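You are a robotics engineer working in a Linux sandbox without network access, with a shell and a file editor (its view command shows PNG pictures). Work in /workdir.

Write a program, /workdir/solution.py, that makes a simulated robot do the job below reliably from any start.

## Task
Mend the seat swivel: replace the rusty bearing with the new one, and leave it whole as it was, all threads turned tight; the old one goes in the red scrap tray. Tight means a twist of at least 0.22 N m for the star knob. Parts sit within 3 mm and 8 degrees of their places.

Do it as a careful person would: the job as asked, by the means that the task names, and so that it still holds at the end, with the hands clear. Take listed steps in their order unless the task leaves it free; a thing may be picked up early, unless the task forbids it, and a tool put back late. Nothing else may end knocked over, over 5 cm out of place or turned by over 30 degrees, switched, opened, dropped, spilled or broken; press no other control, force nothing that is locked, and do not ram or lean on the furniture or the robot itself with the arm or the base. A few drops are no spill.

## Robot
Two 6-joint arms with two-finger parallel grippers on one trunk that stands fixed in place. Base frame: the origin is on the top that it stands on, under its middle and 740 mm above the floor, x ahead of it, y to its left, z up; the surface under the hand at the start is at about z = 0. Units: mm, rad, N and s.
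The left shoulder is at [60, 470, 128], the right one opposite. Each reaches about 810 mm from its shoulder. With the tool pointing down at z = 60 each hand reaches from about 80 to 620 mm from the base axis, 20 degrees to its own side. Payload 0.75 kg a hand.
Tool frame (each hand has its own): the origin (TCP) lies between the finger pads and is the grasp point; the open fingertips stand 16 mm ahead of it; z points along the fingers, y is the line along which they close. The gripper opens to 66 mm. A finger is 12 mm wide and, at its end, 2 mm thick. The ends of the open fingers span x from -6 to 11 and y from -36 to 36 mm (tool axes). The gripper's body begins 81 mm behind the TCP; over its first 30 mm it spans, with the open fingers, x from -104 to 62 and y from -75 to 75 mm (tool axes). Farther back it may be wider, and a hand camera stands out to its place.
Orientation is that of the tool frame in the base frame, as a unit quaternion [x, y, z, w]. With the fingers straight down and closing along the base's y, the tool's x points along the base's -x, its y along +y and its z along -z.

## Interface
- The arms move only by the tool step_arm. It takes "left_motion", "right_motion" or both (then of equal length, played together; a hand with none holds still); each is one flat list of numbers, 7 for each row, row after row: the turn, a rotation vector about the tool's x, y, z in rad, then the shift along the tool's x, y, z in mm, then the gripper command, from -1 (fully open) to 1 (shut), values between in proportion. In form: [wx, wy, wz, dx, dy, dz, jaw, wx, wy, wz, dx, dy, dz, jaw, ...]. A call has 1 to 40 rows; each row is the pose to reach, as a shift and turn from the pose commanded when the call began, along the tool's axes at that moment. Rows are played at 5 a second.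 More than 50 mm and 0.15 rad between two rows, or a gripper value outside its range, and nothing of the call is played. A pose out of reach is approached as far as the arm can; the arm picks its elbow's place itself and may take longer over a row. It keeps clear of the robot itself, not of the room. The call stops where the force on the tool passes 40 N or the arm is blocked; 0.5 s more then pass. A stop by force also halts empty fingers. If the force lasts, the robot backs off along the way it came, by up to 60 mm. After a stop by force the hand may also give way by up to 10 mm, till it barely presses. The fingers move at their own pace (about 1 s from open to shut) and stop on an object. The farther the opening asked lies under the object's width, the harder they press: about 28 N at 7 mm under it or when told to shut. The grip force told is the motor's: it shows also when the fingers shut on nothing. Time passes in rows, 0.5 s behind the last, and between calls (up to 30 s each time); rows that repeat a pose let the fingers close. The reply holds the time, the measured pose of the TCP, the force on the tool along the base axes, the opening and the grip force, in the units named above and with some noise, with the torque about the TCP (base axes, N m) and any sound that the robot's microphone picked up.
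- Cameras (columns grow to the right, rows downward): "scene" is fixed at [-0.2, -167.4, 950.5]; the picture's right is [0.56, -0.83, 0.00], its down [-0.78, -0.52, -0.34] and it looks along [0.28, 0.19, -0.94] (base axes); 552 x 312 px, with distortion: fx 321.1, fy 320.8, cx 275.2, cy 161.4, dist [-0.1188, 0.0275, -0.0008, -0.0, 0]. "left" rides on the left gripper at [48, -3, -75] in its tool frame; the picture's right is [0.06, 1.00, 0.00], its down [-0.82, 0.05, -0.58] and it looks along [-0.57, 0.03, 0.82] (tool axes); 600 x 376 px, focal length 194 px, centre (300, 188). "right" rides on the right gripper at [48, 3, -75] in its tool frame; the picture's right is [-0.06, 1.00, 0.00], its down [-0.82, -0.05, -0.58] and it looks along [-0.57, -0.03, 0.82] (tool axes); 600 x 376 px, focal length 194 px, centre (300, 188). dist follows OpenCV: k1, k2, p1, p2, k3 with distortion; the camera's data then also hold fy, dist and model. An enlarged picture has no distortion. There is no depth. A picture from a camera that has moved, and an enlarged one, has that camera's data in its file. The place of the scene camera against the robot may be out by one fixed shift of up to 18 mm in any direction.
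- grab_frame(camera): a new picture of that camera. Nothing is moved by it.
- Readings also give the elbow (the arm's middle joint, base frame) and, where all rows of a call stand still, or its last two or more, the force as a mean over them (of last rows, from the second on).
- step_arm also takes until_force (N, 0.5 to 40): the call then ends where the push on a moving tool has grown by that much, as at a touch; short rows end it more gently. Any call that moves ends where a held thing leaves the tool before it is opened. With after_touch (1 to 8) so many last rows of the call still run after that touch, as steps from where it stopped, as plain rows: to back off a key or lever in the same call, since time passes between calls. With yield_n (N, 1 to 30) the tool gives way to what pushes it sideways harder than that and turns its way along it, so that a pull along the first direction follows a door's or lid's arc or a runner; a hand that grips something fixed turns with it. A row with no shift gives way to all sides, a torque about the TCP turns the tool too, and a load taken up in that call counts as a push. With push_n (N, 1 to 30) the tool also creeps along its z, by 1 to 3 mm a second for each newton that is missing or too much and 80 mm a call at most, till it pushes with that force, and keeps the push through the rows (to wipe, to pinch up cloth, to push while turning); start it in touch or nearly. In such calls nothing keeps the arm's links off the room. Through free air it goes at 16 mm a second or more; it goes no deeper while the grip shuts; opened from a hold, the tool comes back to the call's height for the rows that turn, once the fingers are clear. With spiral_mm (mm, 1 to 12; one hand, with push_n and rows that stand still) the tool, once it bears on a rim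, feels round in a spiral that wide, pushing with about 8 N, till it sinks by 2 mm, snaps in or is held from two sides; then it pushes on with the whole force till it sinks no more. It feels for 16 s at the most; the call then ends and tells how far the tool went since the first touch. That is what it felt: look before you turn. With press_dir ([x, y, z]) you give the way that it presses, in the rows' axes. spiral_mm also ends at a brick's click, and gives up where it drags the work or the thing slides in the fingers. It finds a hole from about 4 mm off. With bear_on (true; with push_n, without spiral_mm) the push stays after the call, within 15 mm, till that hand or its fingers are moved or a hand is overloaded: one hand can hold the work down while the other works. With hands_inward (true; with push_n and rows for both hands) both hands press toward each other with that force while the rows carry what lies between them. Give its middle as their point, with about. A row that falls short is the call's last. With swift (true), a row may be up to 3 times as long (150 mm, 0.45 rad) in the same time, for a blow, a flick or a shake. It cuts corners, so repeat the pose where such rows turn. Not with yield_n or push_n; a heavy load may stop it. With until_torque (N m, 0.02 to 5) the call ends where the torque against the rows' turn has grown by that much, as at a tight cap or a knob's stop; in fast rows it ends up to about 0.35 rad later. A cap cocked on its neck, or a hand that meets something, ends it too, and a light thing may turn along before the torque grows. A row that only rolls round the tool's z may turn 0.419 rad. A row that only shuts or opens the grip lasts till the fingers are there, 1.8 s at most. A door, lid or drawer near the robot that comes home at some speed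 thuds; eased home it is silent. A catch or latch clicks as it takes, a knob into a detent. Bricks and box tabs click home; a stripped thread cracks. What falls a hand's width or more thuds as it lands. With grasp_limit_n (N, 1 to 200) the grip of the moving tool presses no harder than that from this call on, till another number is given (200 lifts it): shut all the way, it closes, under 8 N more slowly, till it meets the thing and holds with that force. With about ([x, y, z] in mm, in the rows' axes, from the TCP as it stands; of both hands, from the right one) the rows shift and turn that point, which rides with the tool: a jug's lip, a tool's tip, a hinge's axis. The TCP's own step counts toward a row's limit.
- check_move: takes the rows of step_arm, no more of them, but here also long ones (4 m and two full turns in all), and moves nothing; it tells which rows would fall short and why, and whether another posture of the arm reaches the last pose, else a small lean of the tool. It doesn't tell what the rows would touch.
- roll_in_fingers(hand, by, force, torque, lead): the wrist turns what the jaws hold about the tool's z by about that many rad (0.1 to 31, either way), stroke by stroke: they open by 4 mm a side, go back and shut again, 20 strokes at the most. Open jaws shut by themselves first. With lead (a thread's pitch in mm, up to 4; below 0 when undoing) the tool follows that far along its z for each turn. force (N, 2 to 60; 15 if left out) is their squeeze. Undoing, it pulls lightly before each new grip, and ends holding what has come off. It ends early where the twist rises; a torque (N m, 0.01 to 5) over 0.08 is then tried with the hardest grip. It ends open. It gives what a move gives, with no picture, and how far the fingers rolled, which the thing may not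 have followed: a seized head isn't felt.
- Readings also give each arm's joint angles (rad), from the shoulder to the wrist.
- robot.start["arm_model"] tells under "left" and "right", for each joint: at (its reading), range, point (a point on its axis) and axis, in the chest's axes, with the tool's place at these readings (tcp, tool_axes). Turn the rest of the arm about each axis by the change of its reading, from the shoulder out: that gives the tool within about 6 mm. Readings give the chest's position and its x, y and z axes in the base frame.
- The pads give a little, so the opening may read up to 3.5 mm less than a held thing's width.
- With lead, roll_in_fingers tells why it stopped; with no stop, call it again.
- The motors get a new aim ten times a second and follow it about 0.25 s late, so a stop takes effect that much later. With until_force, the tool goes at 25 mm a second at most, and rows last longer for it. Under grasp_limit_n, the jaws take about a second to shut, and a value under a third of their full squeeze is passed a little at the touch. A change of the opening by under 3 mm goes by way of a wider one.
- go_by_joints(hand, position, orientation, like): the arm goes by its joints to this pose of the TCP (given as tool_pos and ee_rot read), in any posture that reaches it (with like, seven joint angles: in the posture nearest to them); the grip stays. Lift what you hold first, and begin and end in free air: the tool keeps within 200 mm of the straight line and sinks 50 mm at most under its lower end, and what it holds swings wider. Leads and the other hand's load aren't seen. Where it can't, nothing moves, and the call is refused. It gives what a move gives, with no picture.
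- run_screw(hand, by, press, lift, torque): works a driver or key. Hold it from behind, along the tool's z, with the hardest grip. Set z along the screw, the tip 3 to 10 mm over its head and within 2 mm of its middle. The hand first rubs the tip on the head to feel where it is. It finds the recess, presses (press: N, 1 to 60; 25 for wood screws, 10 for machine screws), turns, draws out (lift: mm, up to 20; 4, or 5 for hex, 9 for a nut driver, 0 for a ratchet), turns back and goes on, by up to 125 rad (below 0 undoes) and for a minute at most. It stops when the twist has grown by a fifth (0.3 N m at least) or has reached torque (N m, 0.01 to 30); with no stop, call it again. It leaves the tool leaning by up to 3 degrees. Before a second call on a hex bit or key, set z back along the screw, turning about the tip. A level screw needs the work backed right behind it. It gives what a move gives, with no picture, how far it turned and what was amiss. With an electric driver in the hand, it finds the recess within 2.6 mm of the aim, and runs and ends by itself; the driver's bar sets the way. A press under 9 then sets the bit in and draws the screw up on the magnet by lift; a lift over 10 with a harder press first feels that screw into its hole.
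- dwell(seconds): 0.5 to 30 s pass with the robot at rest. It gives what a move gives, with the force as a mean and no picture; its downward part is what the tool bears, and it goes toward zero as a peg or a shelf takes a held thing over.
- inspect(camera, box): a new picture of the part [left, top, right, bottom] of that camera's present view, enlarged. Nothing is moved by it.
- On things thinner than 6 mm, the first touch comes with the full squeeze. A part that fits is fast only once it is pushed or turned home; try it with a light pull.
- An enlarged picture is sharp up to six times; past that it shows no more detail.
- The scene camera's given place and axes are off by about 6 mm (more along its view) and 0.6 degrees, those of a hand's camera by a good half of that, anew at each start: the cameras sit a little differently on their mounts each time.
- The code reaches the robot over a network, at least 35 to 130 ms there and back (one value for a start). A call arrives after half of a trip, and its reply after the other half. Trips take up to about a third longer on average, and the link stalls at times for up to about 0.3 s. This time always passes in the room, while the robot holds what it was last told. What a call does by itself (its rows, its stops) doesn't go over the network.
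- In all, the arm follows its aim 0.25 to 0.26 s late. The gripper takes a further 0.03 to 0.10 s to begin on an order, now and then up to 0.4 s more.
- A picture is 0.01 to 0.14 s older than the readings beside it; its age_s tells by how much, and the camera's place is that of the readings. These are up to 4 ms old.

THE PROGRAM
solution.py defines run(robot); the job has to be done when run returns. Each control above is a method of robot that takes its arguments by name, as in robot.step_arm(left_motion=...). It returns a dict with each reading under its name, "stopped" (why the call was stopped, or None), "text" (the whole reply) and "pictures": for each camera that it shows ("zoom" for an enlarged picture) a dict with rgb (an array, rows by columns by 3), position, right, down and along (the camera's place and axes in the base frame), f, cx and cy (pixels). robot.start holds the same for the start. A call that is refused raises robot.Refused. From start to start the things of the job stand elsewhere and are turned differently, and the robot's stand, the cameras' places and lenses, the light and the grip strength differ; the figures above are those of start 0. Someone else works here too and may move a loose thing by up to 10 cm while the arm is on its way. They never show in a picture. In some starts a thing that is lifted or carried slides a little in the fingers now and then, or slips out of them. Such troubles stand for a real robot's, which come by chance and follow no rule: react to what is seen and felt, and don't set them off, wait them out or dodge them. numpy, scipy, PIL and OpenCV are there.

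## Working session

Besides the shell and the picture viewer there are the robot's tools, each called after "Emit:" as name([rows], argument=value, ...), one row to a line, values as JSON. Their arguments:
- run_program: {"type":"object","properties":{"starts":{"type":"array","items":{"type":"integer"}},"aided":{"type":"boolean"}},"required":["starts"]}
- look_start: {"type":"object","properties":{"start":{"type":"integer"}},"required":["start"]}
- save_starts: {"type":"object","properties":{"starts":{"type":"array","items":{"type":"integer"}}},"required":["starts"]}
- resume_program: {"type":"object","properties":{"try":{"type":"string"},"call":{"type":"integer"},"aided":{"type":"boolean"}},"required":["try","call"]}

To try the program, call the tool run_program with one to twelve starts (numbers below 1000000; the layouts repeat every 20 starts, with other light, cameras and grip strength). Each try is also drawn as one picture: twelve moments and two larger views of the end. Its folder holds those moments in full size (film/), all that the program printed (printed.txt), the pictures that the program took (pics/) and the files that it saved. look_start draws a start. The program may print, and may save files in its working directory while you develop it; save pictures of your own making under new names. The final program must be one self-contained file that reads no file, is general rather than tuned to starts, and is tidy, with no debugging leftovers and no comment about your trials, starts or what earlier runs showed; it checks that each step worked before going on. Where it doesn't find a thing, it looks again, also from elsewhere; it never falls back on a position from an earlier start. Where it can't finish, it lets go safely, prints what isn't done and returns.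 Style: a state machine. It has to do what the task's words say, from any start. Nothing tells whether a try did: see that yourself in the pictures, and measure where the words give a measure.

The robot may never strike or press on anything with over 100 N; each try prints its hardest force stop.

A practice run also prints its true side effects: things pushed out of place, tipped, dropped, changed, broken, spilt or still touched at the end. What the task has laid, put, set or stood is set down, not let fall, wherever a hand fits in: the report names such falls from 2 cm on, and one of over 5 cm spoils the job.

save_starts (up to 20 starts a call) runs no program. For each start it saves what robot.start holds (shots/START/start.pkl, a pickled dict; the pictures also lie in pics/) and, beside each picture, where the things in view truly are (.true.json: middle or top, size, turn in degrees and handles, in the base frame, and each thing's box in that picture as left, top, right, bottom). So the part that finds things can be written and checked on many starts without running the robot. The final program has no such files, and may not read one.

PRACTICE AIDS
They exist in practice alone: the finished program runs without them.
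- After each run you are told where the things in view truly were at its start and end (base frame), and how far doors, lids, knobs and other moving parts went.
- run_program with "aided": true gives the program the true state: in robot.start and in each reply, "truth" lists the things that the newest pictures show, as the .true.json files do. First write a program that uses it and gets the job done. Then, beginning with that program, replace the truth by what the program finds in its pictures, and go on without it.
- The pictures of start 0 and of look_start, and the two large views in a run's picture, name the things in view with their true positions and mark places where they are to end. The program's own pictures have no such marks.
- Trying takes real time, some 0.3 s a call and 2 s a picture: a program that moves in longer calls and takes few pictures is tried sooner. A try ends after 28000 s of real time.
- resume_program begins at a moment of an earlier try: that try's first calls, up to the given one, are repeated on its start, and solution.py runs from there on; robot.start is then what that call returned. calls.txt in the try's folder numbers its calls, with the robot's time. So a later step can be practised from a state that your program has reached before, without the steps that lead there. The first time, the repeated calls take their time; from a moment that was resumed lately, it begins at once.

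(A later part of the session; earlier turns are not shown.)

```bash
cd /workdir && ls -la . src dev && cat src/a_geom.py src/b_fit.py
```

```text
.:
total 72
drwxr-xr-x  9 agent agent  4096 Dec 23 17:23 .
drwxr-xr-x 22 root  root   4096 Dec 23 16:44 ..
drwxr-xr-x  3 agent agent  4096 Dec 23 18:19 dev
drwxr-xr-x  2 agent agent  4096 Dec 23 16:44 pics
drwxr-xr-x 12 agent agent  4096 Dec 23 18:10 runs
drwxr-xr-x 22 agent agent  4096 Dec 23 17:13 shots
-rw-r--r--  1 agent agent 36245 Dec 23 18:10 solution.py
drwxr-xr-x  2 agent agent  4096 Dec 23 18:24 src
drwxr-xr-x  3 agent agent  4096 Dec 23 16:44 start0
drwxr-xr-x  4 agent agent  4096 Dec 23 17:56 v

dev:
total 54428
drwxr-xr-x 3 agent agent     4096 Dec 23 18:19 .
drwxr-xr-x 9 agent agent     4096 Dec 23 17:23 ..
-rw-r--r-- 1 agent agent      620 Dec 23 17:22 P1.pkl
-rw-r--r-- 1 agent agent      622 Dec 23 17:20 an1.py
-rw-r--r-- 1 agent agent     1506 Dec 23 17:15 base.py
-rw-r--r-- 1 agent agent     3349 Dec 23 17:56 bundle.py
-rw-r--r-- 1 agent agent     1112 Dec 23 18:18 common.py
-rw-r--r-- 1 agent agent      681 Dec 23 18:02 creep.py
-rw-r--r-- 1 agent agent     3179 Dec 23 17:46 dbg.py
-rw-r--r-- 1 agent agent     2387 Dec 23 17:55 dims1.py
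-rw-r--r-- 1 agent agent     3184 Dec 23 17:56 dims2.py
-rw-r--r-- 1 agent agent     2537 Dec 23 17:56 dims3.py
-rw-r--r-- 1 agent agent     1527 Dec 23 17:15 e1.py
-rw-r--r-- 1 agent agent     2051 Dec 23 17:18 e2.py
-rw-r--r-- 1 agent agent     5468 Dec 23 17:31 e3.py
-rw-r--r-- 1 agent agent     7235 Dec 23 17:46 e4.py
-rw-r--r-- 1 agent agent     1099 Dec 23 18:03 e5.py
-rw-r--r-- 1 agent agent     1513 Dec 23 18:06 e6.py
-rw-r--r-- 1 agent agent     1607 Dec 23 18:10 e7.py
-rw-r--r-- 1 agent agent     2957 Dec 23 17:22 geo1.py
-rw-r--r-- 1 agent agent     2428 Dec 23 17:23 geo2.py
-rw-r--r-- 1 agent agent     1307 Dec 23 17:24 geo3.py
-rw-r--r-- 1 agent agent     3909 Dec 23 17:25 geo4.py
-rw-r--r-- 1 agent agent     1310 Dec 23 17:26 geo5.py
-rw-r--r-- 1 agent agent     2567 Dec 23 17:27 geo6.py
-rw-r--r-- 1 agent agent     1551 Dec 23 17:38 jt.py
-rw-r--r-- 1 agent agent     1386 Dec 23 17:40 jt2.py
-rw-r--r-- 1 agent agent     1783 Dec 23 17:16 kin.py
-rw-r--r-- 1 agent agent      392 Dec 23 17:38 lg.py
-rw-r--r-- 1 agent agent     1116 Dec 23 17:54 mkset.py
-rw-r--r-- 1 agent agent      480 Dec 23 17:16 mont.py
-rw-r--r-- 1 agent agent      411 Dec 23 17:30 replay.py
-rw-r--r-- 1 agent agent 55571700 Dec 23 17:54 set005.pkl
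drwxr-xr-x 2 agent agent     4096 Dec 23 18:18 src_old
-rw-r--r-- 1 agent agent      527 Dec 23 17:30 t1.py
-rw-r--r-- 1 agent agent     1253 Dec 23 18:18 t2.py
-rw-r--r-- 1 agent agent      582 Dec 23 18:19 t3.py
-rw-r--r-- 1 agent agent      804 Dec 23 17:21 vis0.py

src:
total 56
drwxr-xr-x 2 agent agent  4096 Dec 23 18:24 .
drwxr-xr-x 9 agent agent  4096 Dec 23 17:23 ..
-rw-r--r-- 1 agent agent  2150 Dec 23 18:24 a_geom.py
-rw-r--r-- 1 agent agent 11781 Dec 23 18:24 b_fit.py
-rw-r--r-- 1 agent agent  7029 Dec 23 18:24 c_models.py
-rw-r--r-- 1 agent agent 16071 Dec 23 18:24 d_arm.py
-rw-r--r-- 1 agent agent  6350 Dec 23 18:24 e_see.py
import cv2
import numpy as np
from scipy.linalg import block_diag
from scipy.spatial.transform import Rotation

# ---------------------------------------------------------------- geometry

DOWN = np.diag([-1.0, 1.0, -1.0])
UP = np.array([0.0, 0.0, 1.0])


def rot(vector):
    return Rotation.from_rotvec(vector).as_matrix()


def rotvec(matrix):
    return Rotation.from_matrix(matrix[:3, :3]).as_rotvec()


def rot_z(angle):
    return rot([0.0, 0.0, angle])


def pose(rotation=None, place=(0.0, 0.0, 0.0)):
    out = np.eye(4)
    if rotation is not None:
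        out[:3, :3] = rotation
    out[:3, 3] = place
    return out


def shift(x=0.0, y=0.0, z=0.0):
    return pose(None, (x, y, z))


def inv(frame):
    return pose(frame[:3, :3].T, -frame[:3, :3].T @ frame[:3, 3])


def apply(frame, points):
    return np.asarray(points, float) @ frame[:3, :3].T + frame[:3, 3]


def unit(vector):
    return vector / np.maximum(np.linalg.norm(vector, axis=-1, keepdims=True), 1e-9)


def wrap(angle, period=2 * np.pi):
    return (angle + period / 2) % period - period / 2


def yaw_of(frame):
    return np.arctan2(frame[1, 0], frame[0, 0])


def ring(radius, z, count=48, centre=(0.0, 0.0)):
    turn = np.arange(count) * 2 * np.pi / count
    return np.c_[centre[0] + radius * np.cos(turn), centre[1] + radius * np.sin(turn), np.full(count, float(z))]


def drum(radius, low, high):
    return np.r_[ring(radius, low), ring(radius, high)]


def block(xs, ys, zs, round_off=0.0):
    """Points whose convex hull is a box with rounded edges."""
    inset = np.array([round_off, -round_off])
    corners = np.array([[x, y, z] for x in xs + inset for y in ys + inset for z in zs + inset])
    if not round_off:
        return corners
    steps = (-1.0, -0.414, 0.0, 0.414, 1.0)
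    ways = unit(np.array([[x, y, z] for x in steps for y in steps for z in steps if max(abs(x), abs(y), abs(z)) == 1]))
    middle = corners.mean(0)
    return np.concatenate([c + round_off * ways[(ways * (c - middle) >= 0).all(1)] for c in corners])


def star(points, count, first=0.0):
    return [points @ rot_z(first + 2 * np.pi * k / count).T for k in range(count)]


# ---------------------------------------------------------------- pictures and edge fitting

class Picture:
    """A hand camera's picture, with the camera's pose as the arm reads it."""

    def __init__(self, data):
        self.rgb = cv2.GaussianBlur(np.asarray(data["rgb"], np.float32), (0, 0), 0.7)
        self.height, self.width = self.rgb.shape[:2]
        self.f = float(data["f"])
        self.centre = np.array([data["cx"], data["cy"]], float) - 0.5
        axes = np.array([data["right"], data["down"], data["along"]], float).T
        self.read = pose(Rotation.from_matrix(axes).as_matrix(), data["position"])
        self.white = np.ones(3, np.float32)

    def project(self, points):
        return self.centre + self.f * points[..., :2] / np.maximum(points[..., 2:], 5.0)

    def rays(self, pixels):
        flat = (np.asarray(pixels, float) - self.centre) / self.f
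        return np.concatenate([flat, np.ones(flat.shape[:-1] + (1,))], -1)

    def sample(self, pixels, image=None):
        pixels = np.asarray(pixels, np.float32)
        return cv2.remap(self.rgb if image is None else image, pixels[..., 0], pixels[..., 1],
                         cv2.INTER_LINEAR, borderMode=cv2.BORDER_REPLICATE)

    def inside(self, pixels, margin=3):
        return ((pixels >= margin) & (pixels < [self.width - margin, self.height - margin])).all(-1)

    def mask(self, bodies, grow=0):
        """Pixels that convex bodies, given in the camera's frame, cover."""
        out = np.zeros((self.height, self.width), np.uint8)
        for body in bodies:
            if body[:, 2].max() > 5.0:
                flat = np.clip(self.project(body), -8000, 8000)
                cv2.fillConvexPoly(out, cv2.convexHull(np.round(flat).astype(np.int32)), 1)
        if grow >= 1:
            out = (cv2.distanceTransform(1 - out, cv2.DIST_L2, 3) <= grow).astype(np.uint8)
        return out

    def covered(self, pixels, mask):
        cols = np.clip(np.round(pixels[..., 0]).astype(int), 0, self.width - 1)
        rows = np.clip(np.round(pixels[..., 1]).astype(int), 0, self.height - 1)
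        return mask[rows, cols] > 0


class Edge:
    """An outline of a model: the silhouette of a convex body, or a rim (a closed line that is seen whole).

    Going outward across it the colour `channel` falls (with no channel, the colour merely changes) by about
    `contrast` or more. It is not looked for where one of the bodies `hidden_by` lies in the same line of sight.
    """

    def __init__(self, points, channel=None, contrast=6.0, hidden_by=(), within=None, side=0, where=None, pure=False):
        self.points, self.channel, self.contrast = points, channel, contrast
        self.hidden_by, self.within, self.side, self.where, self.pure = hidden_by, within, side, where, pure

    def trace(self, picture, frame, spacing):
        """Points along the outline in the camera's frame, and their outward normals in the picture."""
        points = apply(frame, self.points)
        if points[:, 2].min() < 10.0:
            return np.zeros((0, 3)), np.zeros((0, 2))
        flat = picture.project(points)
        order = cv2.convexHull(flat.astype(np.float32), returnPoints=False)[:, 0]
        order = np.r_[order, order[0]]
        runs = np.diff(flat[order], axis=0)
        length = np.r_[0.0, np.cumsum(np.linalg.norm(runs, axis=1) + 1e-6)]
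        count = int(np.clip(length[-1] / spacing, 16, 600))
        at = (np.arange(count) + 0.5) * length[-1] / count
        k = np.searchsorted(length, at) - 1
        share = ((at - length[k]) / (length[k + 1] - length[k]))[:, None]
        traced = points[order[k]] * (1 - share) + points[order[k + 1]] * share
        normals = unit(np.c_[runs[k, 1], -runs[k, 0]])
        pixels = picture.project(traced)
        normals *= np.sign(((pixels - flat.mean(0)) * normals).sum(1))[:, None]
        keep = picture.inside(pixels)
        if len(self.hidden_by):
            hiding = picture.mask([apply(frame, body) for body in self.hidden_by])
            keep &= ~picture.covered(pixels + 2.5 * normals, hiding)
        if self.within is not None:
            keep &= picture.covered(pixels + 4 * normals, picture.mask([apply(frame, self.within)]))
        if self.where is not None:
            keep &= self.where(apply(inv(frame), traced))
        if self.side:
            upward = picture.project(traced + frame[:3, 2]) - pixels
            keep &= self.side * (unit(upward) * normals).sum(1) > 0.1
        return traced[keep], normals[keep]

    def response(self, picture, pixels, normals, reach):
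        """How strong an edge lies at each whole pixel step along the normals, in units of the contrast."""
        steps = np.arange(-reach - 3, reach + 4)
        line = pixels[:, None] + steps[None, :, None] * normals[:, None]
        across = 1.5 * np.c_[-normals[:, 1], normals[:, 0]][:, None]
        colour = sum(picture.sample(line + k * across) for k in (-1, 0, 1)) / 3 * picture.white
        fall = colour[:, 2:-4] - colour[:, 4:-2]
        if self.channel is None:
            strength = np.linalg.norm(fall, axis=2) / np.sqrt(3)
        else:
            strength = np.maximum(fall @ np.asarray(self.channel, np.float32), 0.0)
        allowed = picture.inside(line[:, 3:-3], 2)
        if self.pure:
            level = colour @ np.asarray(self.channel, np.float32)
            allowed &= level[:, 6:] < 0.3 * level[:, :-6]
        return strength / self.contrast, allowed


class Fit:
    """A fitted pose: how much of the outline was found, and the covariance of its turn and shift."""

    def __init__(self, frame, found=0, sought=0, covariance=None, marks=()):
        self.frame, self.found, self.sought, self.marks = frame, found, sought, marks
        self.share = found / max(sought, 1)
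        self.covariance = np.eye(6) * 1e6 if covariance is None else covariance

    def merit(self):
        return self.found - 0.3 * (self.sought - self.found)


def nudge(frame, step):
    """The frame after a turn about its own origin and a shift, both along its own axes."""
    return frame @ pose(rot(step[:3]), step[3:])


def edge_peaks(picture, edges, frame, blind, reach, spacing):
    """For points along the outlines: how they move with the pose, and the likeliest edges near each."""
    rows = []
    for edge in edges:
        points, normals = edge.trace(picture, frame, spacing)
        pixels = picture.project(points)
        if blind is not None:
            seen = ~picture.covered(pixels, blind)
            points, normals, pixels = points[seen], normals[seen], pixels[seen]
        if not len(points):
            continue
        strength, allowed = edge.response(picture, pixels, normals, reach)
        before, here, after = strength[:, :-2], strength[:, 1:-1], strength[:, 2:]
        peak = (here > before) & (here >= after) & (here > 0.4) & allowed[:, 1:-1]
        offset = np.arange(-reach + 1, reach) + 0.5 * (after - before) / np.maximum(2 * here - before - after, 1e-6)
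        worth = np.where(peak, here / (here + 1.0), 0.0)
        if blind is not None:
            worth *= ~picture.covered(pixels[:, None] + np.where(peak, offset, 0.0)[..., None] * normals[:, None], blind)
        pull = np.c_[normals, -(normals * points[:, :2]).sum(1) / points[:, 2]] * (picture.f / points[:, 2:])
        pull = pull @ frame[:3, :3]
        rows.append((np.c_[np.cross(apply(inv(frame), points), pull), pull], np.where(peak, offset, 0.0), worth, pixels))
    return [np.concatenate(column) for column in zip(*rows)] if rows else None


def fit_pose(picture, edges, guess, doubt, blind=None, reach=12, spacing=5.0, start=None):
    """Pull a model's outlines onto the picture's edges.

    `guess` is the model's pose in the camera's frame and `doubt` how far off it may be: three turns (rad) and three
    shifts (mm) along its own axes. The search begins `reach` pixels wide and narrows down.
    """
    frame = guess if start is None else start
    belief = np.diag(1.0 / np.square(doubt))
    width = float(reach)
    for last in (False,) * 4 + (True,):
        peaks = edge_peaks(picture, edges, frame, blind, int(max(width, 4)) + 2, spacing)
        if peaks is None:
            return Fit(frame)
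        slopes, offsets, worth, pixels = peaks
        strayed = np.r_[rotvec(inv(guess) @ frame), (inv(guess) @ frame)[:3, 3]]
        step = np.zeros(6)
        for _ in range(4):
            sigma = max(width / 2, 0.9)
            miss = offsets - (slopes @ step)[:, None]
            liking = worth ** 3 * np.exp(-0.5 * (miss / sigma) ** 2)
            best = np.arange(len(miss)), liking.argmax(1)
            weight = liking[best] / (liking[best] + 0.05) / (1 + (miss[best] / sigma) ** 2) / (3 * sigma ** 2)
            normal = slopes.T @ (slopes * weight[:, None]) + belief
            step = np.linalg.solve(normal, slopes.T @ (weight * offsets[best]) - belief @ strayed)
            width *= (1.8 / max(reach, 1.8)) ** (1 / 13)
        frame = nudge(frame, step)
        if last:
            hit = (np.abs(miss[best]) < 1.3) & (worth[best] > 0)
            return Fit(frame, int(hit.sum()), len(hit), np.linalg.inv(normal), (pixels, hit, miss[best]))


def grid(*spans):
    """All steps (three turns, three shifts) made of the given values; a number stands for itself alone."""
    return np.stack(np.meshgrid(*[np.atleast_1d(span) for span in spans], indexing="ij"), -1).reshape(-1, 6).astype(float)


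def span(extent, step):
    return np.linspace(-extent, extent, 2 * int(np.ceil(extent / step)) + 1)


def search(picture, edges, guess, steps, blind=None, blur=2.0, keep=3):
    """The few poses, out of the guess nudged by each step, whose outlines agree best with the picture."""
    soft = cv2.GaussianBlur(picture.rgb, (0, 0), blur / 2) * picture.white
    turns = guess[:3, :3] @ Rotation.from_rotvec(steps[:, :3]).as_matrix()
    places = apply(guess, steps[:, 3:])
    score = np.zeros(len(steps))
    for edge in edges:
        points, normals = edge.trace(picture, guess, 3.0 * blur)
        if not len(points):
            continue
        local = apply(inv(guess), points).astype(np.float32)
        image = soft if edge.channel is None else soft @ np.asarray(edge.channel, np.float32)
        for k in range(0, len(steps), 4000):
            some = slice(k, k + 4000)
            pixels = picture.project(local @ turns[some].transpose(0, 2, 1) + places[some, None])
            fall = picture.sample(pixels - blur * normals, image) - picture.sample(pixels + blur * normals, image)
            strength = (np.linalg.norm(fall, axis=2) / np.sqrt(3) if edge.channel is None else fall) / edge.contrast
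            worth = strength / (np.abs(strength) + 2.0)
            unseen = ~picture.inside(pixels) if blind is None else ~picture.inside(pixels) | picture.covered(pixels, blind)
            score[some] += np.where(unseen, 0.15, worth).sum(1)
    corners = apply(guess, np.concatenate([edge.points[::max(1, len(edge.points) // 8)] for edge in edges]))
    chosen, outlines = [], []
    for k in np.argsort(-score)[:60]:
        frame = nudge(guess, steps[k])
        outline = picture.project(apply(frame @ inv(guess), corners))
        if all(np.abs(outline - other).max() > 3 * blur for other in outlines):
            chosen.append(frame)
            outlines.append(outline)
        if len(chosen) == keep:
            break
    return chosen


def locate(picture, edges, guess, doubt, steps, blind=None, blur=2.0, keep=3, spacing=4.0):
    """Search coarsely, refine the best few poses and return the one with the most outline found."""
    fits = [fit_pose(picture, edges, guess, doubt, blind, int(2 * blur + 2), spacing, start)
            for start in search(picture, edges, guess, steps, blind, blur, keep)]
    return max(fits, key=Fit.merit)
```

```bash
cd /workdir && cat src/c_models.py src/e_see.py
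```

```text
# ---------------------------------------------------------------- shapes of the things (mm, origin under their axis)

GREENER = np.array([-0.7, 1.0, -0.3])
REDDER = np.array([1.0, -0.6, -0.4])
DARKER = np.full(3, -1 / 3)
SHANK_TOP = 101.0
POST_TOP = 121.0
TRAY_FLOOR = 4.0

PLATE = block([-60, 60], [-75, 75], [1.8, 19.0], 2.6)
PLATE_TOP = block([-58, 58], [-73, 73], [18.9, 19.0])
FOOT = block([-44.9, 44.9], [-44.9, 44.9], [19.0, 25.0], 3.0)
PEDESTAL = drum(22.2, 25, 56)
RIBS = star(np.array([[x, y, z] for x, z in ((20, 25), (43, 25), (20, 50)) for y in (-3, 3)], float), 4)
BOLTS = star(drum(6, 25, 29) + [34, 34, 0], 4)
SHANK = np.r_[drum(7.03, 56, SHANK_TOP - 1), ring(6.03, SHANK_TOP)]
STUD = np.r_[drum(3.95, SHANK_TOP, POST_TOP - 1.5), ring(3.05, POST_TOP)]


def finger_bodies(opening):
    one = np.array([[8.9, 0, 16], [-0.8, 0, 16], [8.9, 2, 16], [-0.8, 2, 16],
                    [19.4, 5.7, -40], [-21.2, 5.7, -40], [19.4, 29.5, -40], [-21.2, 29.5, -40]]) + [0, opening / 2, 0]
    return [one, one * [1, -1, 1]]


def finger_roots(opening):
    one = block([-24, 17], [6, 75], [-56, -22]) + [0, opening / 2, 0]
    return [one, one * [1, -1, 1]]


def finger_edges(opening):
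    return [Edge(body, DARKER, 8, where=lambda points: points[:, 2] > -12) for body in finger_bodies(opening)]


def hand_room(points, opening):
    """About how far (mm) the nearest of some points, given in the tool's frame, keeps from the hand."""
    x, y, height = points[:, 0], np.abs(points[:, 1]), 16.0 - points[:, 2]
    fingers = np.max([-height, y - np.minimum(opening / 2 + 2 + 0.8 * height, 78), x - 9 - 0.25 * height,
                      -1 - 0.4 * height - x], axis=0)
    body = np.max([np.where(x > 20, 70, 92) - height, y - 78, x - 70, -108 - x], axis=0)
    return min(fingers.min(), body.min())


def skin(body):
    """Points all round a convex body, at its top and half way up."""
    corners = cv2.convexHull(body[:, :2].astype(np.float32))[:, 0]
    line = np.concatenate([np.linspace(a, b, int(np.linalg.norm(b - a) / 6) + 1, endpoint=False)
                           for a, b in zip(corners, np.roll(corners, -1, 0))])
    return np.concatenate([np.c_[line, np.full(len(line), z)] for z in (body[:, 2].max(), body[:, 2].mean())])


class Thing:
    """A loose thing: its shape and colour, and its pose when it was last seen.

    `level` is the height of the outline that it is known by from above, and `period` the turn after which it looks
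    the same (0 if it is round). `tints` bounds the logarithms of its red over green and of its green over blue.
    """

    def __init__(self, name, bodies, holes, edges, level, tints, period=0.0):
        self.name, self.bodies, self.holes, self.edges = name, bodies, holes, edges
        self.level, self.tints, self.period = level, np.array(tints), period
        self.points = np.concatenate([skin(body) for body in bodies] + bodies)
        self.radius = np.linalg.norm(self.points[:, :2], axis=1).max()
        self.height = self.points[:, 2].max()
        self.frame = None

    def plan(self, yaw, cell):
        """Its shape from above, as a mask with rows along x."""
        half = int(self.radius / cell) + 4
        out = np.zeros((2 * half + 1, 2 * half + 1), np.uint8)
        for shapes, value in ((self.bodies, 255), (self.holes, 0)):
            for shape in shapes:
                corners = np.round(16 * ((shape @ rot_z(yaw).T)[:, 1::-1] / cell + half)).astype(np.int32)
                cv2.fillConvexPoly(out, cv2.convexHull(corners), value, cv2.LINE_AA, 4)
        return out.astype(np.float32)

    def has_colour(self, colours):
        colours = np.maximum(colours, 4.0)
        tint = np.log(colours[..., :2] / colours[..., 1:])
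        return ((tint > self.tints[:, 0]) & (tint < self.tints[:, 1])).all(-1)


class Part(Thing):
    """A part of the swivel. It belongs on the post at the height `seat`, and is a close fit from the height `entry` down.

    The fingers pinch it `pinch` above its underside, where it is `width` wide; `load` is about its weight (kg).
    """

    def __init__(self, *shape, seat, entry, pinch, width, load, **more):
        super().__init__(*shape, **more)
        self.seat, self.entry, self.pinch, self.width, self.load = seat, entry, pinch, width, load


def make_disc(name, radius, height, bore, tints, **more):
    body, hole = drum(radius, 0, height), ring(bore, height)
    edges = [Edge(ring(radius, height, 96), None, 4), Edge(hole, None, 4), Edge(body, None, 4, side=-1)]
    return Part(name, [body], [hole], edges, height, tints, width=2 * radius, **more)


def make_bearing(name, tints):
    return make_disc(name, 26, 16, 7.6, tints, seat=56.0, entry=SHANK_TOP, pinch=10.0, load=0.3)


def make_collar():
    return make_disc("brass collar", 15, 9, 4.53, ((-0.05, 0.6), (0.25, 3.0)),
                     seat=SHANK_TOP, entry=POST_TOP, pinch=7.8, load=0.05)


def make_spider():
    hub, bore = drum(20, 0, 28), ring(7.57, 28)
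    arms = star(block([10, 85], [-10.95, 10.95], [2, 11.93], 0.5), 4, np.pi / 4)
    holes = star(ring(3.57, 11.93, 24, (73, 0)), 4, np.pi / 4)
    edges = [Edge(ring(20, 28, 96), None, 3), Edge(bore, None, 3)] + [Edge(line, None, 4, [hub]) for line in arms + holes]
    return Part("spider", [hub] + arms, [bore] + holes, edges, 12.0, ((0.06, 0.5), (-0.15, 0.35)), period=np.pi / 2,
                seat=72.0, entry=SHANK_TOP, pinch=20.0, width=40.0, load=0.4)


def make_knob():
    quarter = np.linspace(0, np.pi / 2, 4)
    lobe = []
    for z, way in ((13.97, -1), (22.52, 1)):
        for slope in quarter:
            inset, height = 1.53 * (1 - np.cos(slope)), z + way * 1.53 * np.sin(slope)
            lobe += [[16.84 + (3.8 - inset) * np.cos(turn), 1.19 + (3.8 - inset) * np.sin(turn), height] for turn in quarter]
            lobe.append([0.0, 6.08 - inset, height])
    bodies = star(np.r_[lobe, np.multiply(lobe, [1, -1, 1])], 5) + [drum(8.8, 0, 15)]
    edges = [Edge(body, None, 5, [other for other in bodies if other is not body]) for body in bodies]
    return Part("star knob", bodies, [], edges, 20.0, ((-0.35, 0.15), (-0.4, 0.15)), period=2 * np.pi / 5,
                seat=109.5, entry=POST_TOP, pinch=13.0, width=39.0, load=0.05)


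def make_tray():
    body = block([-65, 65], [-55, 55], [0, 30], 3.0)
    return Thing("scrap tray", [body], [], [Edge(body, REDDER, 12)], 25.0, ((0.5, 3.0), (-0.4, 0.36)), period=np.pi)


def stand_edges(on_post):
    """The outlines of the stand, less what the bodies on its post hide."""
    above = [PEDESTAL, SHANK, STUD] + RIBS + BOLTS + on_post
    top = max(body[:, 2].max() for body in on_post + [PEDESTAL])
    edges = [Edge(PLATE, GREENER, 5, above + [FOOT], pure=True), Edge(FOOT, -GREENER, 5, above, within=PLATE_TOP)]
    if top < SHANK_TOP - 10:
        edges.append(Edge(SHANK, None, 5, [STUD], where=lambda points: points[:, 2] > top + 5))
    if top < POST_TOP - 5:
        edges.append(Edge(STUD, None, 5, where=lambda points: points[:, 2] > max(top, SHANK_TOP) + 4))
    return edges


# ---------------------------------------------------------------- finding things

TABLE = np.array([[40.0, -480.0], [590.0, 480.0]])
CELL = 1.5


def blobs(mask, least):
    count, labels, stats, _ = cv2.connectedComponentsWithStats(mask.astype(np.uint8))
    return [labels == k for k in np.argsort(-stats[:, 4]) if k and stats[k, 4] >= least]


def on_plane(picture, pixels, z):
    """Where the rays through the pixels meet the level plane at that height."""
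    rays = picture.rays(pixels) @ picture.camera[:3, :3].T
    eye = picture.camera[:3, 3]
    return eye + rays * (z - eye[2]) / np.minimum(rays[..., 2:], -0.05)


def find_stand(picture):
    """The stand's pose in the camera's frame, searched for in the whole picture."""
    green = cv2.GaussianBlur((picture.rgb * picture.white) @ GREENER.astype(np.float32), (0, 0), 1) > 9
    joined = cv2.morphologyEx(green.astype(np.uint8), cv2.MORPH_CLOSE, np.ones((25, 25), np.uint8))
    blind = picture.mask(picture.hand, 4)
    edges = stand_edges([drum(26, 56, 133)])
    best = Fit(np.eye(4))
    for region in blobs(joined, 200)[:5]:
        spots = on_plane(picture, np.argwhere(region & green)[:, ::-1], 15.0)
        middle = (np.percentile(spots, 2, axis=0) + np.percentile(spots, 98, axis=0)) / 2
        if not (150 < middle[0] < 520 and abs(middle[1]) < 330):
            continue
        for yaw in np.arange(-6, 6) * np.pi / 12:
            guess = inv(picture.camera) @ pose(rot_z(yaw), (middle[0], middle[1], 0.0))
            steps = grid(0, 0, [-0.09, 0, 0.09], span(36, 4), span(36, 4), [-15, 0, 15])
            fit = locate(picture, edges, guess, [0.06, 0.06, 0.3, 60, 60, 25], steps, blind, 2.5, keep=1, spacing=3)
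            if fit.found > best.found and fit.share > 0.45:
                best = fit
    return best


def from_above(picture, z):
    """The table as a map with rows along x, true for what lies at the height z, and which cells of it were seen."""
    xs, ys = np.meshgrid(*[np.arange(low, high, CELL) for low, high in TABLE.T], indexing="ij")
    points = apply(inv(picture.camera), np.stack([xs, ys, np.full(xs.shape, z)], -1))
    pixels = picture.project(points)
    seen = picture.inside(pixels) & (points[..., 2] > 20) & ~picture.covered(pixels, picture.mask(picture.hand, 4))
    return picture.sample(pixels) * picture.white, seen


def grain(image, contrast):
    """The direction of the edges in each cell, as a vector at twice their angle that is as long as they are clear."""
    soft = cv2.GaussianBlur(np.atleast_3d(image).astype(np.float32), (0, 0), 0.7)
    down, along = (np.atleast_3d(slope) for slope in np.gradient(soft, axis=(0, 1)))
    strength = (down ** 2 + along ** 2).mean(2) + contrast ** 2
    return np.dstack([(down ** 2 - along ** 2).mean(2) / strength, (2 * down * along).mean(2) / strength])


def candidates(picture, thing, most=3):
    """The likeliest poses of a thing that lies on the table, by its shape from above and its colour."""
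    image, seen = from_above(picture, thing.level)
    edges = cv2.GaussianBlur(grain(image, 2.5) * seen[..., None], (0, 0), 0.5 + thing.radius / 50)
    coloured = (thing.has_colour(image) & seen).astype(np.float32)
    yaws = np.arange(0.0, thing.period, 8.0 / thing.radius) if thing.period else [0.0]
    scores = []
    for yaw in yaws:
        plan = thing.plan(yaw, CELL)
        outline = grain(plan, 60.0)
        agreed = sum(cv2.filter2D(edges[..., k], -1, outline[..., k], borderType=cv2.BORDER_CONSTANT) for k in (0, 1))
        cover = cv2.filter2D(coloured, -1, plan / plan.sum(), borderType=cv2.BORDER_CONSTANT)
        scores.append(agreed / np.linalg.norm(outline, axis=2).sum() * np.clip(2 * cover, 0, 1))
    best, turn = np.max(scores, 0), np.argmax(scores, 0)
    found = []
    while len(found) < most and best.max() > 0.2:
        cell = np.unravel_index(best.argmax(), best.shape)
        found.append(pose(rot_z(yaws[turn[cell]]), (*(TABLE[0] + CELL * np.array(cell)), 0.0)))
        cv2.circle(best, (int(cell[1]), int(cell[0])), int(thing.radius / CELL), 0.0, -1)
    return found


def match(picture, thing, guess, reach, turn=0.1, tilt=0.015, hidden_by=()):
    """The thing's true pose if the picture shows it within `reach` mm and `turn` rad of the guess, or else None."""
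    frame = inv(picture.camera) @ guess
    blind = picture.mask(picture.hand + [apply(inv(picture.camera), body) for body in hidden_by], 3)
    distance = max(np.linalg.norm(frame[:3, 3]), 50.0)
    step = max(3.5 * distance / picture.f, reach / 9)
    blur = step * picture.f / distance
    turn_step = 1.5 * step / thing.radius
    steps = grid(0, 0, span(turn_step, turn_step) if thing.period else 0, span(reach, step), span(reach, step),
                 span(reach, 0.8 * distance * turn_step))
    steps[:, 3:] = steps[:, 3:] * [1, 1, 0] + steps[:, 5:] * unit(inv(frame)[:3, 3])
    doubt = [tilt, tilt, 0.3 if thing.period else 1e-4] + [reach + 2] * 3
    turns = span(turn, 3 * turn_step) if thing.period and turn > 1.5 * turn_step else [0.0]
    fit = max((locate(picture, thing.edges, frame @ pose(rot_z(angle)), doubt, steps, blind, blur, keep=2)
               for angle in turns), key=Fit.merit)
    shown = picture.mask([apply(fit.frame, body) for body in thing.bodies]) > blind
    colour = np.median(picture.rgb[shown], axis=0) * picture.white if shown.any() else np.ones(3)  # dev
    show(thing.name, picture, fit, 'tint', np.log(np.maximum(colour[:2], 4) / np.maximum(colour[1:], 4)), 'off', (inv(frame) @ fit.frame)[:3, 3], np.degrees(rotvec(inv(frame) @ fit.frame)))  # dev
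    if fit.share > 0.66 and fit.found > 25 and thing.has_colour(picture.rgb[shown] * picture.white).sum() > 0.3 * shown.sum():
        return picture.camera @ fit.frame
    return None


def match_stand(picture, guess, on_post):
    """The fit of the stand near its guessed pose, or None."""
    frame, blind = inv(picture.camera) @ guess, picture.mask(picture.hand, 5)
    for reach, turn, blur in ((6, 0.0, 3.0), (24, 0.06, 6.0)):
        steps = grid(0, 0, span(turn, 0.03), span(reach, blur / 2), span(reach, blur / 2), span(reach, 8))
        fit = locate(picture, stand_edges(on_post), frame, [0.03] * 3 + [2 * reach] * 3, steps, blind, blur)
        show("stand", picture, fit)  # dev
        if fit.share > 0.7 and fit.found > 50:
            return fit
    return None
```

```bash
cd /workdir && cat src/d_arm.py
```

```text
# ---------------------------------------------------------------- the arms

class Trouble(Exception):
    """A step did not work out."""


class Chain:
    """The kinematics of one arm, in the base frame."""

    def __init__(self, model, chest):
        self.used = [k for k, axis in enumerate(model["axis"]) if np.linalg.norm(axis) > 0.5]
        self.zero = np.array(model["at"], float)[self.used]
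        self.limits = np.array(model["range"], float)[self.used]
        self.points = np.array(model["point"], float)[self.used] + chest
        self.axes = unit(np.array(model["axis"], float)[self.used])
        self.tool = pose(Rotation.from_matrix(np.array(model["tool_axes"]).T).as_matrix(), np.add(model["tcp"], chest))
        self.shoulder = self.points[1]
        self.bones = np.linalg.norm(self.points[2] - self.points[1]) + np.linalg.norm(self.points[4] - self.points[2])
        self.hand = np.linalg.norm(self.tool[:3, 3] - self.points[4])

    def forward(self, joints):
        """The tool's pose, how each joint turns and shifts it, and where the joints are."""
        frame, axes, points = np.eye(4), [], []
        for axis, point, turn in zip(self.axes, self.points, Rotation.from_rotvec(
                self.axes * (joints - self.zero)[:, None]).as_matrix()):
            axes.append(frame[:3, :3] @ axis)
            points.append(apply(frame, point))
            frame = frame @ pose(turn, point - turn @ point)
        tool = frame @ self.tool
        axes, points = np.array(axes), np.array(points)
        return tool, np.c_[axes, np.cross(axes, tool[:3, 3] - points)].T, points

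    def inverse(self, target, joints):
        """Joint angles for a pose, found from the given ones."""
        scale = np.repeat([200.0, 1.0], 3)
        for _ in range(40):
            tool, slopes, _ = self.forward(joints)
            miss = difference(target, tool) * scale
            if np.linalg.norm(miss) < 0.01:
                break
            slopes = slopes * scale[:, None]
            step = np.linalg.solve(slopes.T @ slopes + 10.0 * np.eye(6), slopes.T @ miss)
            joints = joints + step * min(1.0, 0.4 / np.abs(step).max())
            joints = np.clip(joints, self.limits[:, 0] + 0.05, self.limits[:, 1] - 0.05)
            joints[2] = max(joints[2], 0.3)
        return joints

    def slack(self, target):
        """How much farther (mm) the arm could stretch than it must for this pose."""
        return self.bones - np.linalg.norm(target[:3, 3] - self.hand * target[:3, 2] - self.shoulder)


def difference(frame, other):
    """The turn and shift, along the base's axes, that take `other` to `frame`."""
    return np.r_[rotvec(frame[:3, :3] @ other[:3, :3].T), frame[:3, 3] - other[:3, 3]]


def displaced(frame, step):
    return pose(rot(step[:3]) @ frame[:3, :3], frame[:3, 3] + step[3:])


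class ReadingError:
    """How far the tool truly is from where the motors tell, learnt from sightings of the stand.

    It is a Gaussian process: joint offsets and sag explain the bulk, a part that fades with distance the rest.
    The stand may slide a little whenever it is handled, so each such time begins a new epoch.
    """

    def __init__(self, chain):
        self.chain = chain
        self.epoch = 0.0
        self.sightings, self.errors, self.noises = [], [], []
        self.gram = self.weights = None

    def describe(self, joints, load):
        tool, slopes, points = self.chain.forward(joints)
        levers = np.cross(tool[:3, 3] - points, UP)
        sag = slopes * (slopes[:3].T * levers).sum(1) / 500.0
        swivel = np.r_[UP, np.cross(UP, tool[:3, 3] - [350.0, 0.0, 0.0])]
        slide = np.c_[swivel * 0.01, np.eye(6)[:, 3:5]]
        mount = block_diag(tool[:3, :3] * 0.005, tool[:3, :3] * 0.3)
        causes = np.c_[slopes * [0.02, 0.02, 0.03, 0.05, 0.05, 0.05], sag * 0.015, sag * 0.02 * load, mount,
                       swivel * 0.04, np.eye(6)[:, 3:] * 12.0]
        return causes, slide, np.r_[tool[:3, 3] / 120.0, tool[:3, :3].ravel() / 1.2], self.epoch

    @staticmethod
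    def kernel(these, those):
        (causes, slides, places, epochs), (causes2, slides2, places2, epochs2) = zip(*these), zip(*those)
        gap = np.square(np.array(places)[:, None] - np.array(places2)[None]).sum(2)
        rest = np.kron(np.exp(-0.5 * gap), np.diag(np.repeat([0.004, 1.2], 3) ** 2))
        drift = np.kron(np.minimum.outer(epochs, epochs2), np.ones((6, 6)))
        return np.concatenate(causes) @ np.concatenate(causes2).T + rest + drift * (
            np.concatenate(slides) @ np.concatenate(slides2).T)

    def learn(self, joints, load, error, noise):
        self.sightings.append(self.describe(joints, load))
        self.errors.append(error)
        self.noises.append(noise + np.diag(np.repeat([0.0008, 0.12], 3) ** 2))
        self.gram = self.kernel(self.sightings, self.sightings) + block_diag(*self.noises)
        self.weights = np.linalg.solve(self.gram, np.concatenate(self.errors))

    def predict(self, joints, load):
        if self.weights is None:
            return np.zeros(6)
        return self.kernel([self.describe(joints, load)], self.sightings) @ self.weights

    def doubt(self, joints, load):
        """How uncertain (mm) the tool's place is, sideways."""
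        here = [self.describe(joints, load)]
        known = self.kernel(here, self.sightings)
        return np.sqrt(np.diag(self.kernel(here, here) - known @ np.linalg.solve(self.gram, known.T))[3:5].sum())


def lifted(frame, height):
    return shift(z=height) @ frame


class Arm:
    """One arm with its gripper and camera. Poses given to it and told by it are true ones, not readings."""

    def __init__(self, robot, side):
        self.robot, self.side = robot, side
        self.chain = Chain(robot.start["arm_model"][side], np.array(robot.start["chest position"], float))
        self.error = ReadingError(self.chain)
        self.note(robot.start)
        self.command = self.read
        self.jaw = -1.0
        self.load = 0.0
        self.parked = False
        self.view = Picture(robot.start["pictures"][side])
        self.mount = inv(self.read) @ self.view.read
        self.white = table_white(self.view)

    def note(self, reply):
        side = self.side
        self.read = pose(Rotation.from_quat(reply[side + "_ee_rot"]).as_matrix(), reply[side + "_tool_pos"])
        self.joints = np.array(reply[side + "_joint angles"], float)[self.chain.used]
        self.force = np.array(reply[side + "_contact_force"], float)
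        self.torque = np.array(reply[side + "_wrist_torque"], float)
        self.opening = float(reply[side + "_grip_width"])

    @property
    def tool(self):
        return displaced(self.read, self.error.predict(self.joints, self.load))

    @property
    def push(self):
        """The upward force on the tool, as the elbow alone feels it: the shoulder's friction would drown it."""
        slopes = self.chain.forward(self.joints)[1][:, 2]
        return slopes @ np.r_[1000 * self.torque, self.force] / slopes[5]

    @property
    def twist(self):
        """The torque against a clockwise roll."""
        return -self.torque @ self.read[:3, 2]

    def heading(self, place):
        """The direction from the shoulder to a place."""
        out = np.asarray(place, float) - self.chain.shoulder
        return np.arctan2(out[1], out[0])

    def pointing(self, place, turn=0.0, lean=0.0, back=(0.0, 0.0, 0.0)):
        """The tool's pose with its point `back` at the place: fingers down, turned, then leaning outward."""
        rotation = rot_z(self.heading(place) + turn) @ rot([0, -lean, 0]) @ DOWN
        return pose(rotation, place - rotation @ back)

    def reading_for(self, target):
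        """What the motors will tell when the tool is truly at the target."""
        reading, joints = displaced(target, -self.error.predict(self.joints, self.load)), self.joints
        for _ in range(2):
            joints = self.chain.inverse(reading, joints)
            reading = displaced(target, -self.error.predict(joints, self.load))
        return reading

    def slack(self, target):
        return self.chain.slack(displaced(target, -self.error.predict(self.joints, self.load)))

    def toward(self, target, gain=1.0):
        """The command that takes the tool on to the target, keeping what has been made up for the joints' lag."""
        return displaced(self.command, gain * difference(self.reading_for(target), self.read))

    def play(self, commands, **options):
        """Play poses as rows; True if the torque asked for in the options has ended them."""
        rows, last = [], self.command
        for command in commands:
            relative, way = inv(self.command) @ command, difference(command, last)
            if np.linalg.norm(way[3:]) > 48 or np.linalg.norm(way[:2]) > 0.145:
                raise Trouble("the arm is far from where it was sent")
            rows += [*rotvec(relative), *relative[:3, 3], self.jaw]
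            last = command
        reply = self.robot.step_arm(**{self.side + "_motion": [float(value) for value in rows]}, **options)
        self.note(reply)
        self.parked = False
        self.command = self.read if reply["stopped"] or "out of reach" in reply["text"] else last
        if reply["stopped"] and not ("until_torque" in options and "torque" in reply["stopped"]):
            raise Trouble("the arm was stopped")
        return bool(reply["stopped"])

    def glide(self, command, pace=30.0):
        """Send the command along a straight line, easing in and out."""
        origin, way = self.command, difference(command, self.command)
        count = max(np.linalg.norm(way[3:]) / pace, np.linalg.norm(way[:3]) / 0.125)
        if count <= 2:
            shares = np.arange(1, max(int(np.ceil(count)), 1) + 1)
        else:
            shares = np.cumsum(np.r_[0.5, np.ones(int(np.ceil(count)) - 1), 0.5])
        commands = [displaced(origin, way * share / shares[-1]) for share in shares] + [command]
        for first in range(0, len(commands), 20):
            self.play(commands[first:first + 20])

    def go(self, target, pace=30.0):
        self.glide(self.reading_for(target), pace)

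    def rise(self, z, pace=12.0):
        """Go straight up until the TCP is at this height."""
        for _ in range(3):
            if self.tool[2, 3] < z - 2:
                self.glide(self.toward(lifted(self.tool, z - self.tool[2, 3] + 2)), pace)

    def settle(self, target, across=0.6, height=2.0, lift=10.0, tries=8):
        """Come down on the target again and again, making up the miss, so that friction always acts the same way."""
        tolerance = np.array([0.014, 0.014, 0.03, across, across, height])
        for attempt in range(tries):
            goal = self.toward(target, 0.8 if attempt else 1.0)
            if np.abs(difference(goal, self.command) / np.repeat([0.07, 15.0], 3)).max() > 1:
                self.glide(lifted(goal, lift), 12.0)
            self.play([lifted(goal, lift * share) for share in (1, 1, 0.6, 0.3, 0.1, 0, 0)])
            miss = np.abs(difference(target, self.tool)) / tolerance
            if miss.max() < 1 + 0.08 * attempt:
                break
        say('settle', attempt + 1, np.degrees(difference(self.tool, target)[:3]), difference(self.tool, target)[3:], 'push', round(self.push, 1))  # dev
        if miss.max() > 5:
            raise Trouble("the hand does not get to its place")

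    def lower(self, line, expected, lowest, steer_to=-np.inf):
        """Go down along the vertical through the pose `line` till the tool bears on something; True if it does.

        Heights are the TCP's. The steps are short near the heights `expected`. Below `steer_to` the tool is no
        longer steered, but left to follow what guides it.
        """
        free = max(self.push, 2.5)
        for _ in range(40):
            tool = self.tool
            z = tool[2, 3]
            if z < lowest:
                break
            step = np.clip(min(z - height - 3 if z > height - 5 else np.inf for height in expected), 3.0, 8.0)
            aim = lifted(line, z - line[2, 3]) if z > steer_to else tool
            self.glide(self.toward(lifted(displaced(tool, 0.6 * difference(aim, tool)), -step)), 4.0)
            say('  lower', round(self.tool[2, 3] - expected[-1], 1), (self.tool - line)[:2, 3], 'push', round(self.push, 1), round(free, 1), self.force)  # dev
            if self.push > free + 6:
                return True
        return False

    def roll(self, angle, step=0.4, sink=0.0, **options):
        """Turn the wrist about the tool's axis, sinking along it on the way; True if a torque has ended that."""
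        count = max(int(np.ceil(abs(angle) / step)), 1)
        origin = self.command
        commands = [origin @ pose(rot_z(angle * share), (0, 0, sink * share)) for share in np.arange(1, count + 1) / count]
        most = min(int(2.9 / step), 40)
        return any(self.play(commands[first:first + most], **options) for first in range(0, count, most))

    def set_jaw(self, opening):
        jaw = float(np.clip(1.0 - opening / 33.0, -1.0, 1.0))
        if jaw != self.jaw:
            self.jaw = jaw
            self.play([self.command] * 2)

    def look(self, points=None, margin=12):
        """A picture, enlarged around the given points if there are any. It knows the camera's true pose."""
        if points is None:
            data = self.robot.grab_frame(camera=self.side)["pictures"][self.side]
        else:
            pixels = self.view.project(apply(inv(self.tool @ self.mount), points))
            size = np.array([self.view.width, self.view.height], float)
            low, high = np.clip(pixels.min(0) - margin, 0, size), np.clip(pixels.max(0) + margin, 0, size)
            half = size / 2 * np.clip(((high - low) / size).max(), 0.2, 1.0)
            middle = np.clip((low + high) / 2, half, size - half)
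            box = [int(round(value)) for value in (*(middle - half), *(middle + half))]
            data = self.robot.inspect(camera=self.side, box=box)["pictures"]["zoom"]
        return self.adopt(Picture(data))

    def adopt(self, picture):
        picture.white = self.white
        picture.camera = self.tool @ self.mount
        picture.hand = [apply(inv(self.mount), body) for body in finger_bodies(self.opening) + finger_roots(self.opening)]
        return picture

    def calibrate(self):
        """Find how the camera sits on the hand, from where it sees the open fingertips."""
        tips = np.concatenate(finger_bodies(self.opening))
        picture = self.look(apply(self.tool, tips[tips[:, 2] > 0]), 40)
        steps = grid(0, 0, 0, span(13, 1), span(11, 1), span(14, 2))
        fit = locate(picture, finger_edges(self.opening), inv(self.mount), [0.003] * 3 + [8] * 3, steps, blur=3.5, spacing=3)
        show('fingers', picture, fit, inv(fit.frame)[:3, 3] - self.mount[:3, 3])  # dev
        if fit.share > 0.7:
            self.mount = inv(fit.frame)
        return fit.share > 0.7

    def learn(self, fit, stand, trust=0.15):
        """Take in a sighting of the stand."""
        tool = stand @ inv(fit.frame) @ inv(self.mount)
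        lever = np.block([[np.eye(3), np.zeros((3, 3))], [np.cross(np.eye(3), tool[:3, 3] - stand[:3, 3]).T, np.eye(3)]])
        slopes = lever @ block_diag(stand[:3, :3], stand[:3, :3])
        before = self.tool  # dev
        self.error.learn(self.joints, self.load, difference(tool, self.read), trust * slopes @ fit.covariance @ slopes.T)
        say('sight', self.side, 'innov', np.degrees(difference(tool, before)[:3]), difference(tool, before)[3:], 'left', difference(tool, self.tool)[3:], 'J6', round(self.joints[5], 2))  # dev


def table_white(picture):
    """Gains that make the table, which fills most of the upper part of the picture, a neutral light grey."""
    colours = picture.rgb[:picture.height // 3:2, picture.width // 5:-picture.width // 5:2].reshape(-1, 3)
    light = colours[(colours.min(1) > np.percentile(colours.min(1), 35))]
    return (180.0 / np.median(light, axis=0)).astype(np.float32)
```

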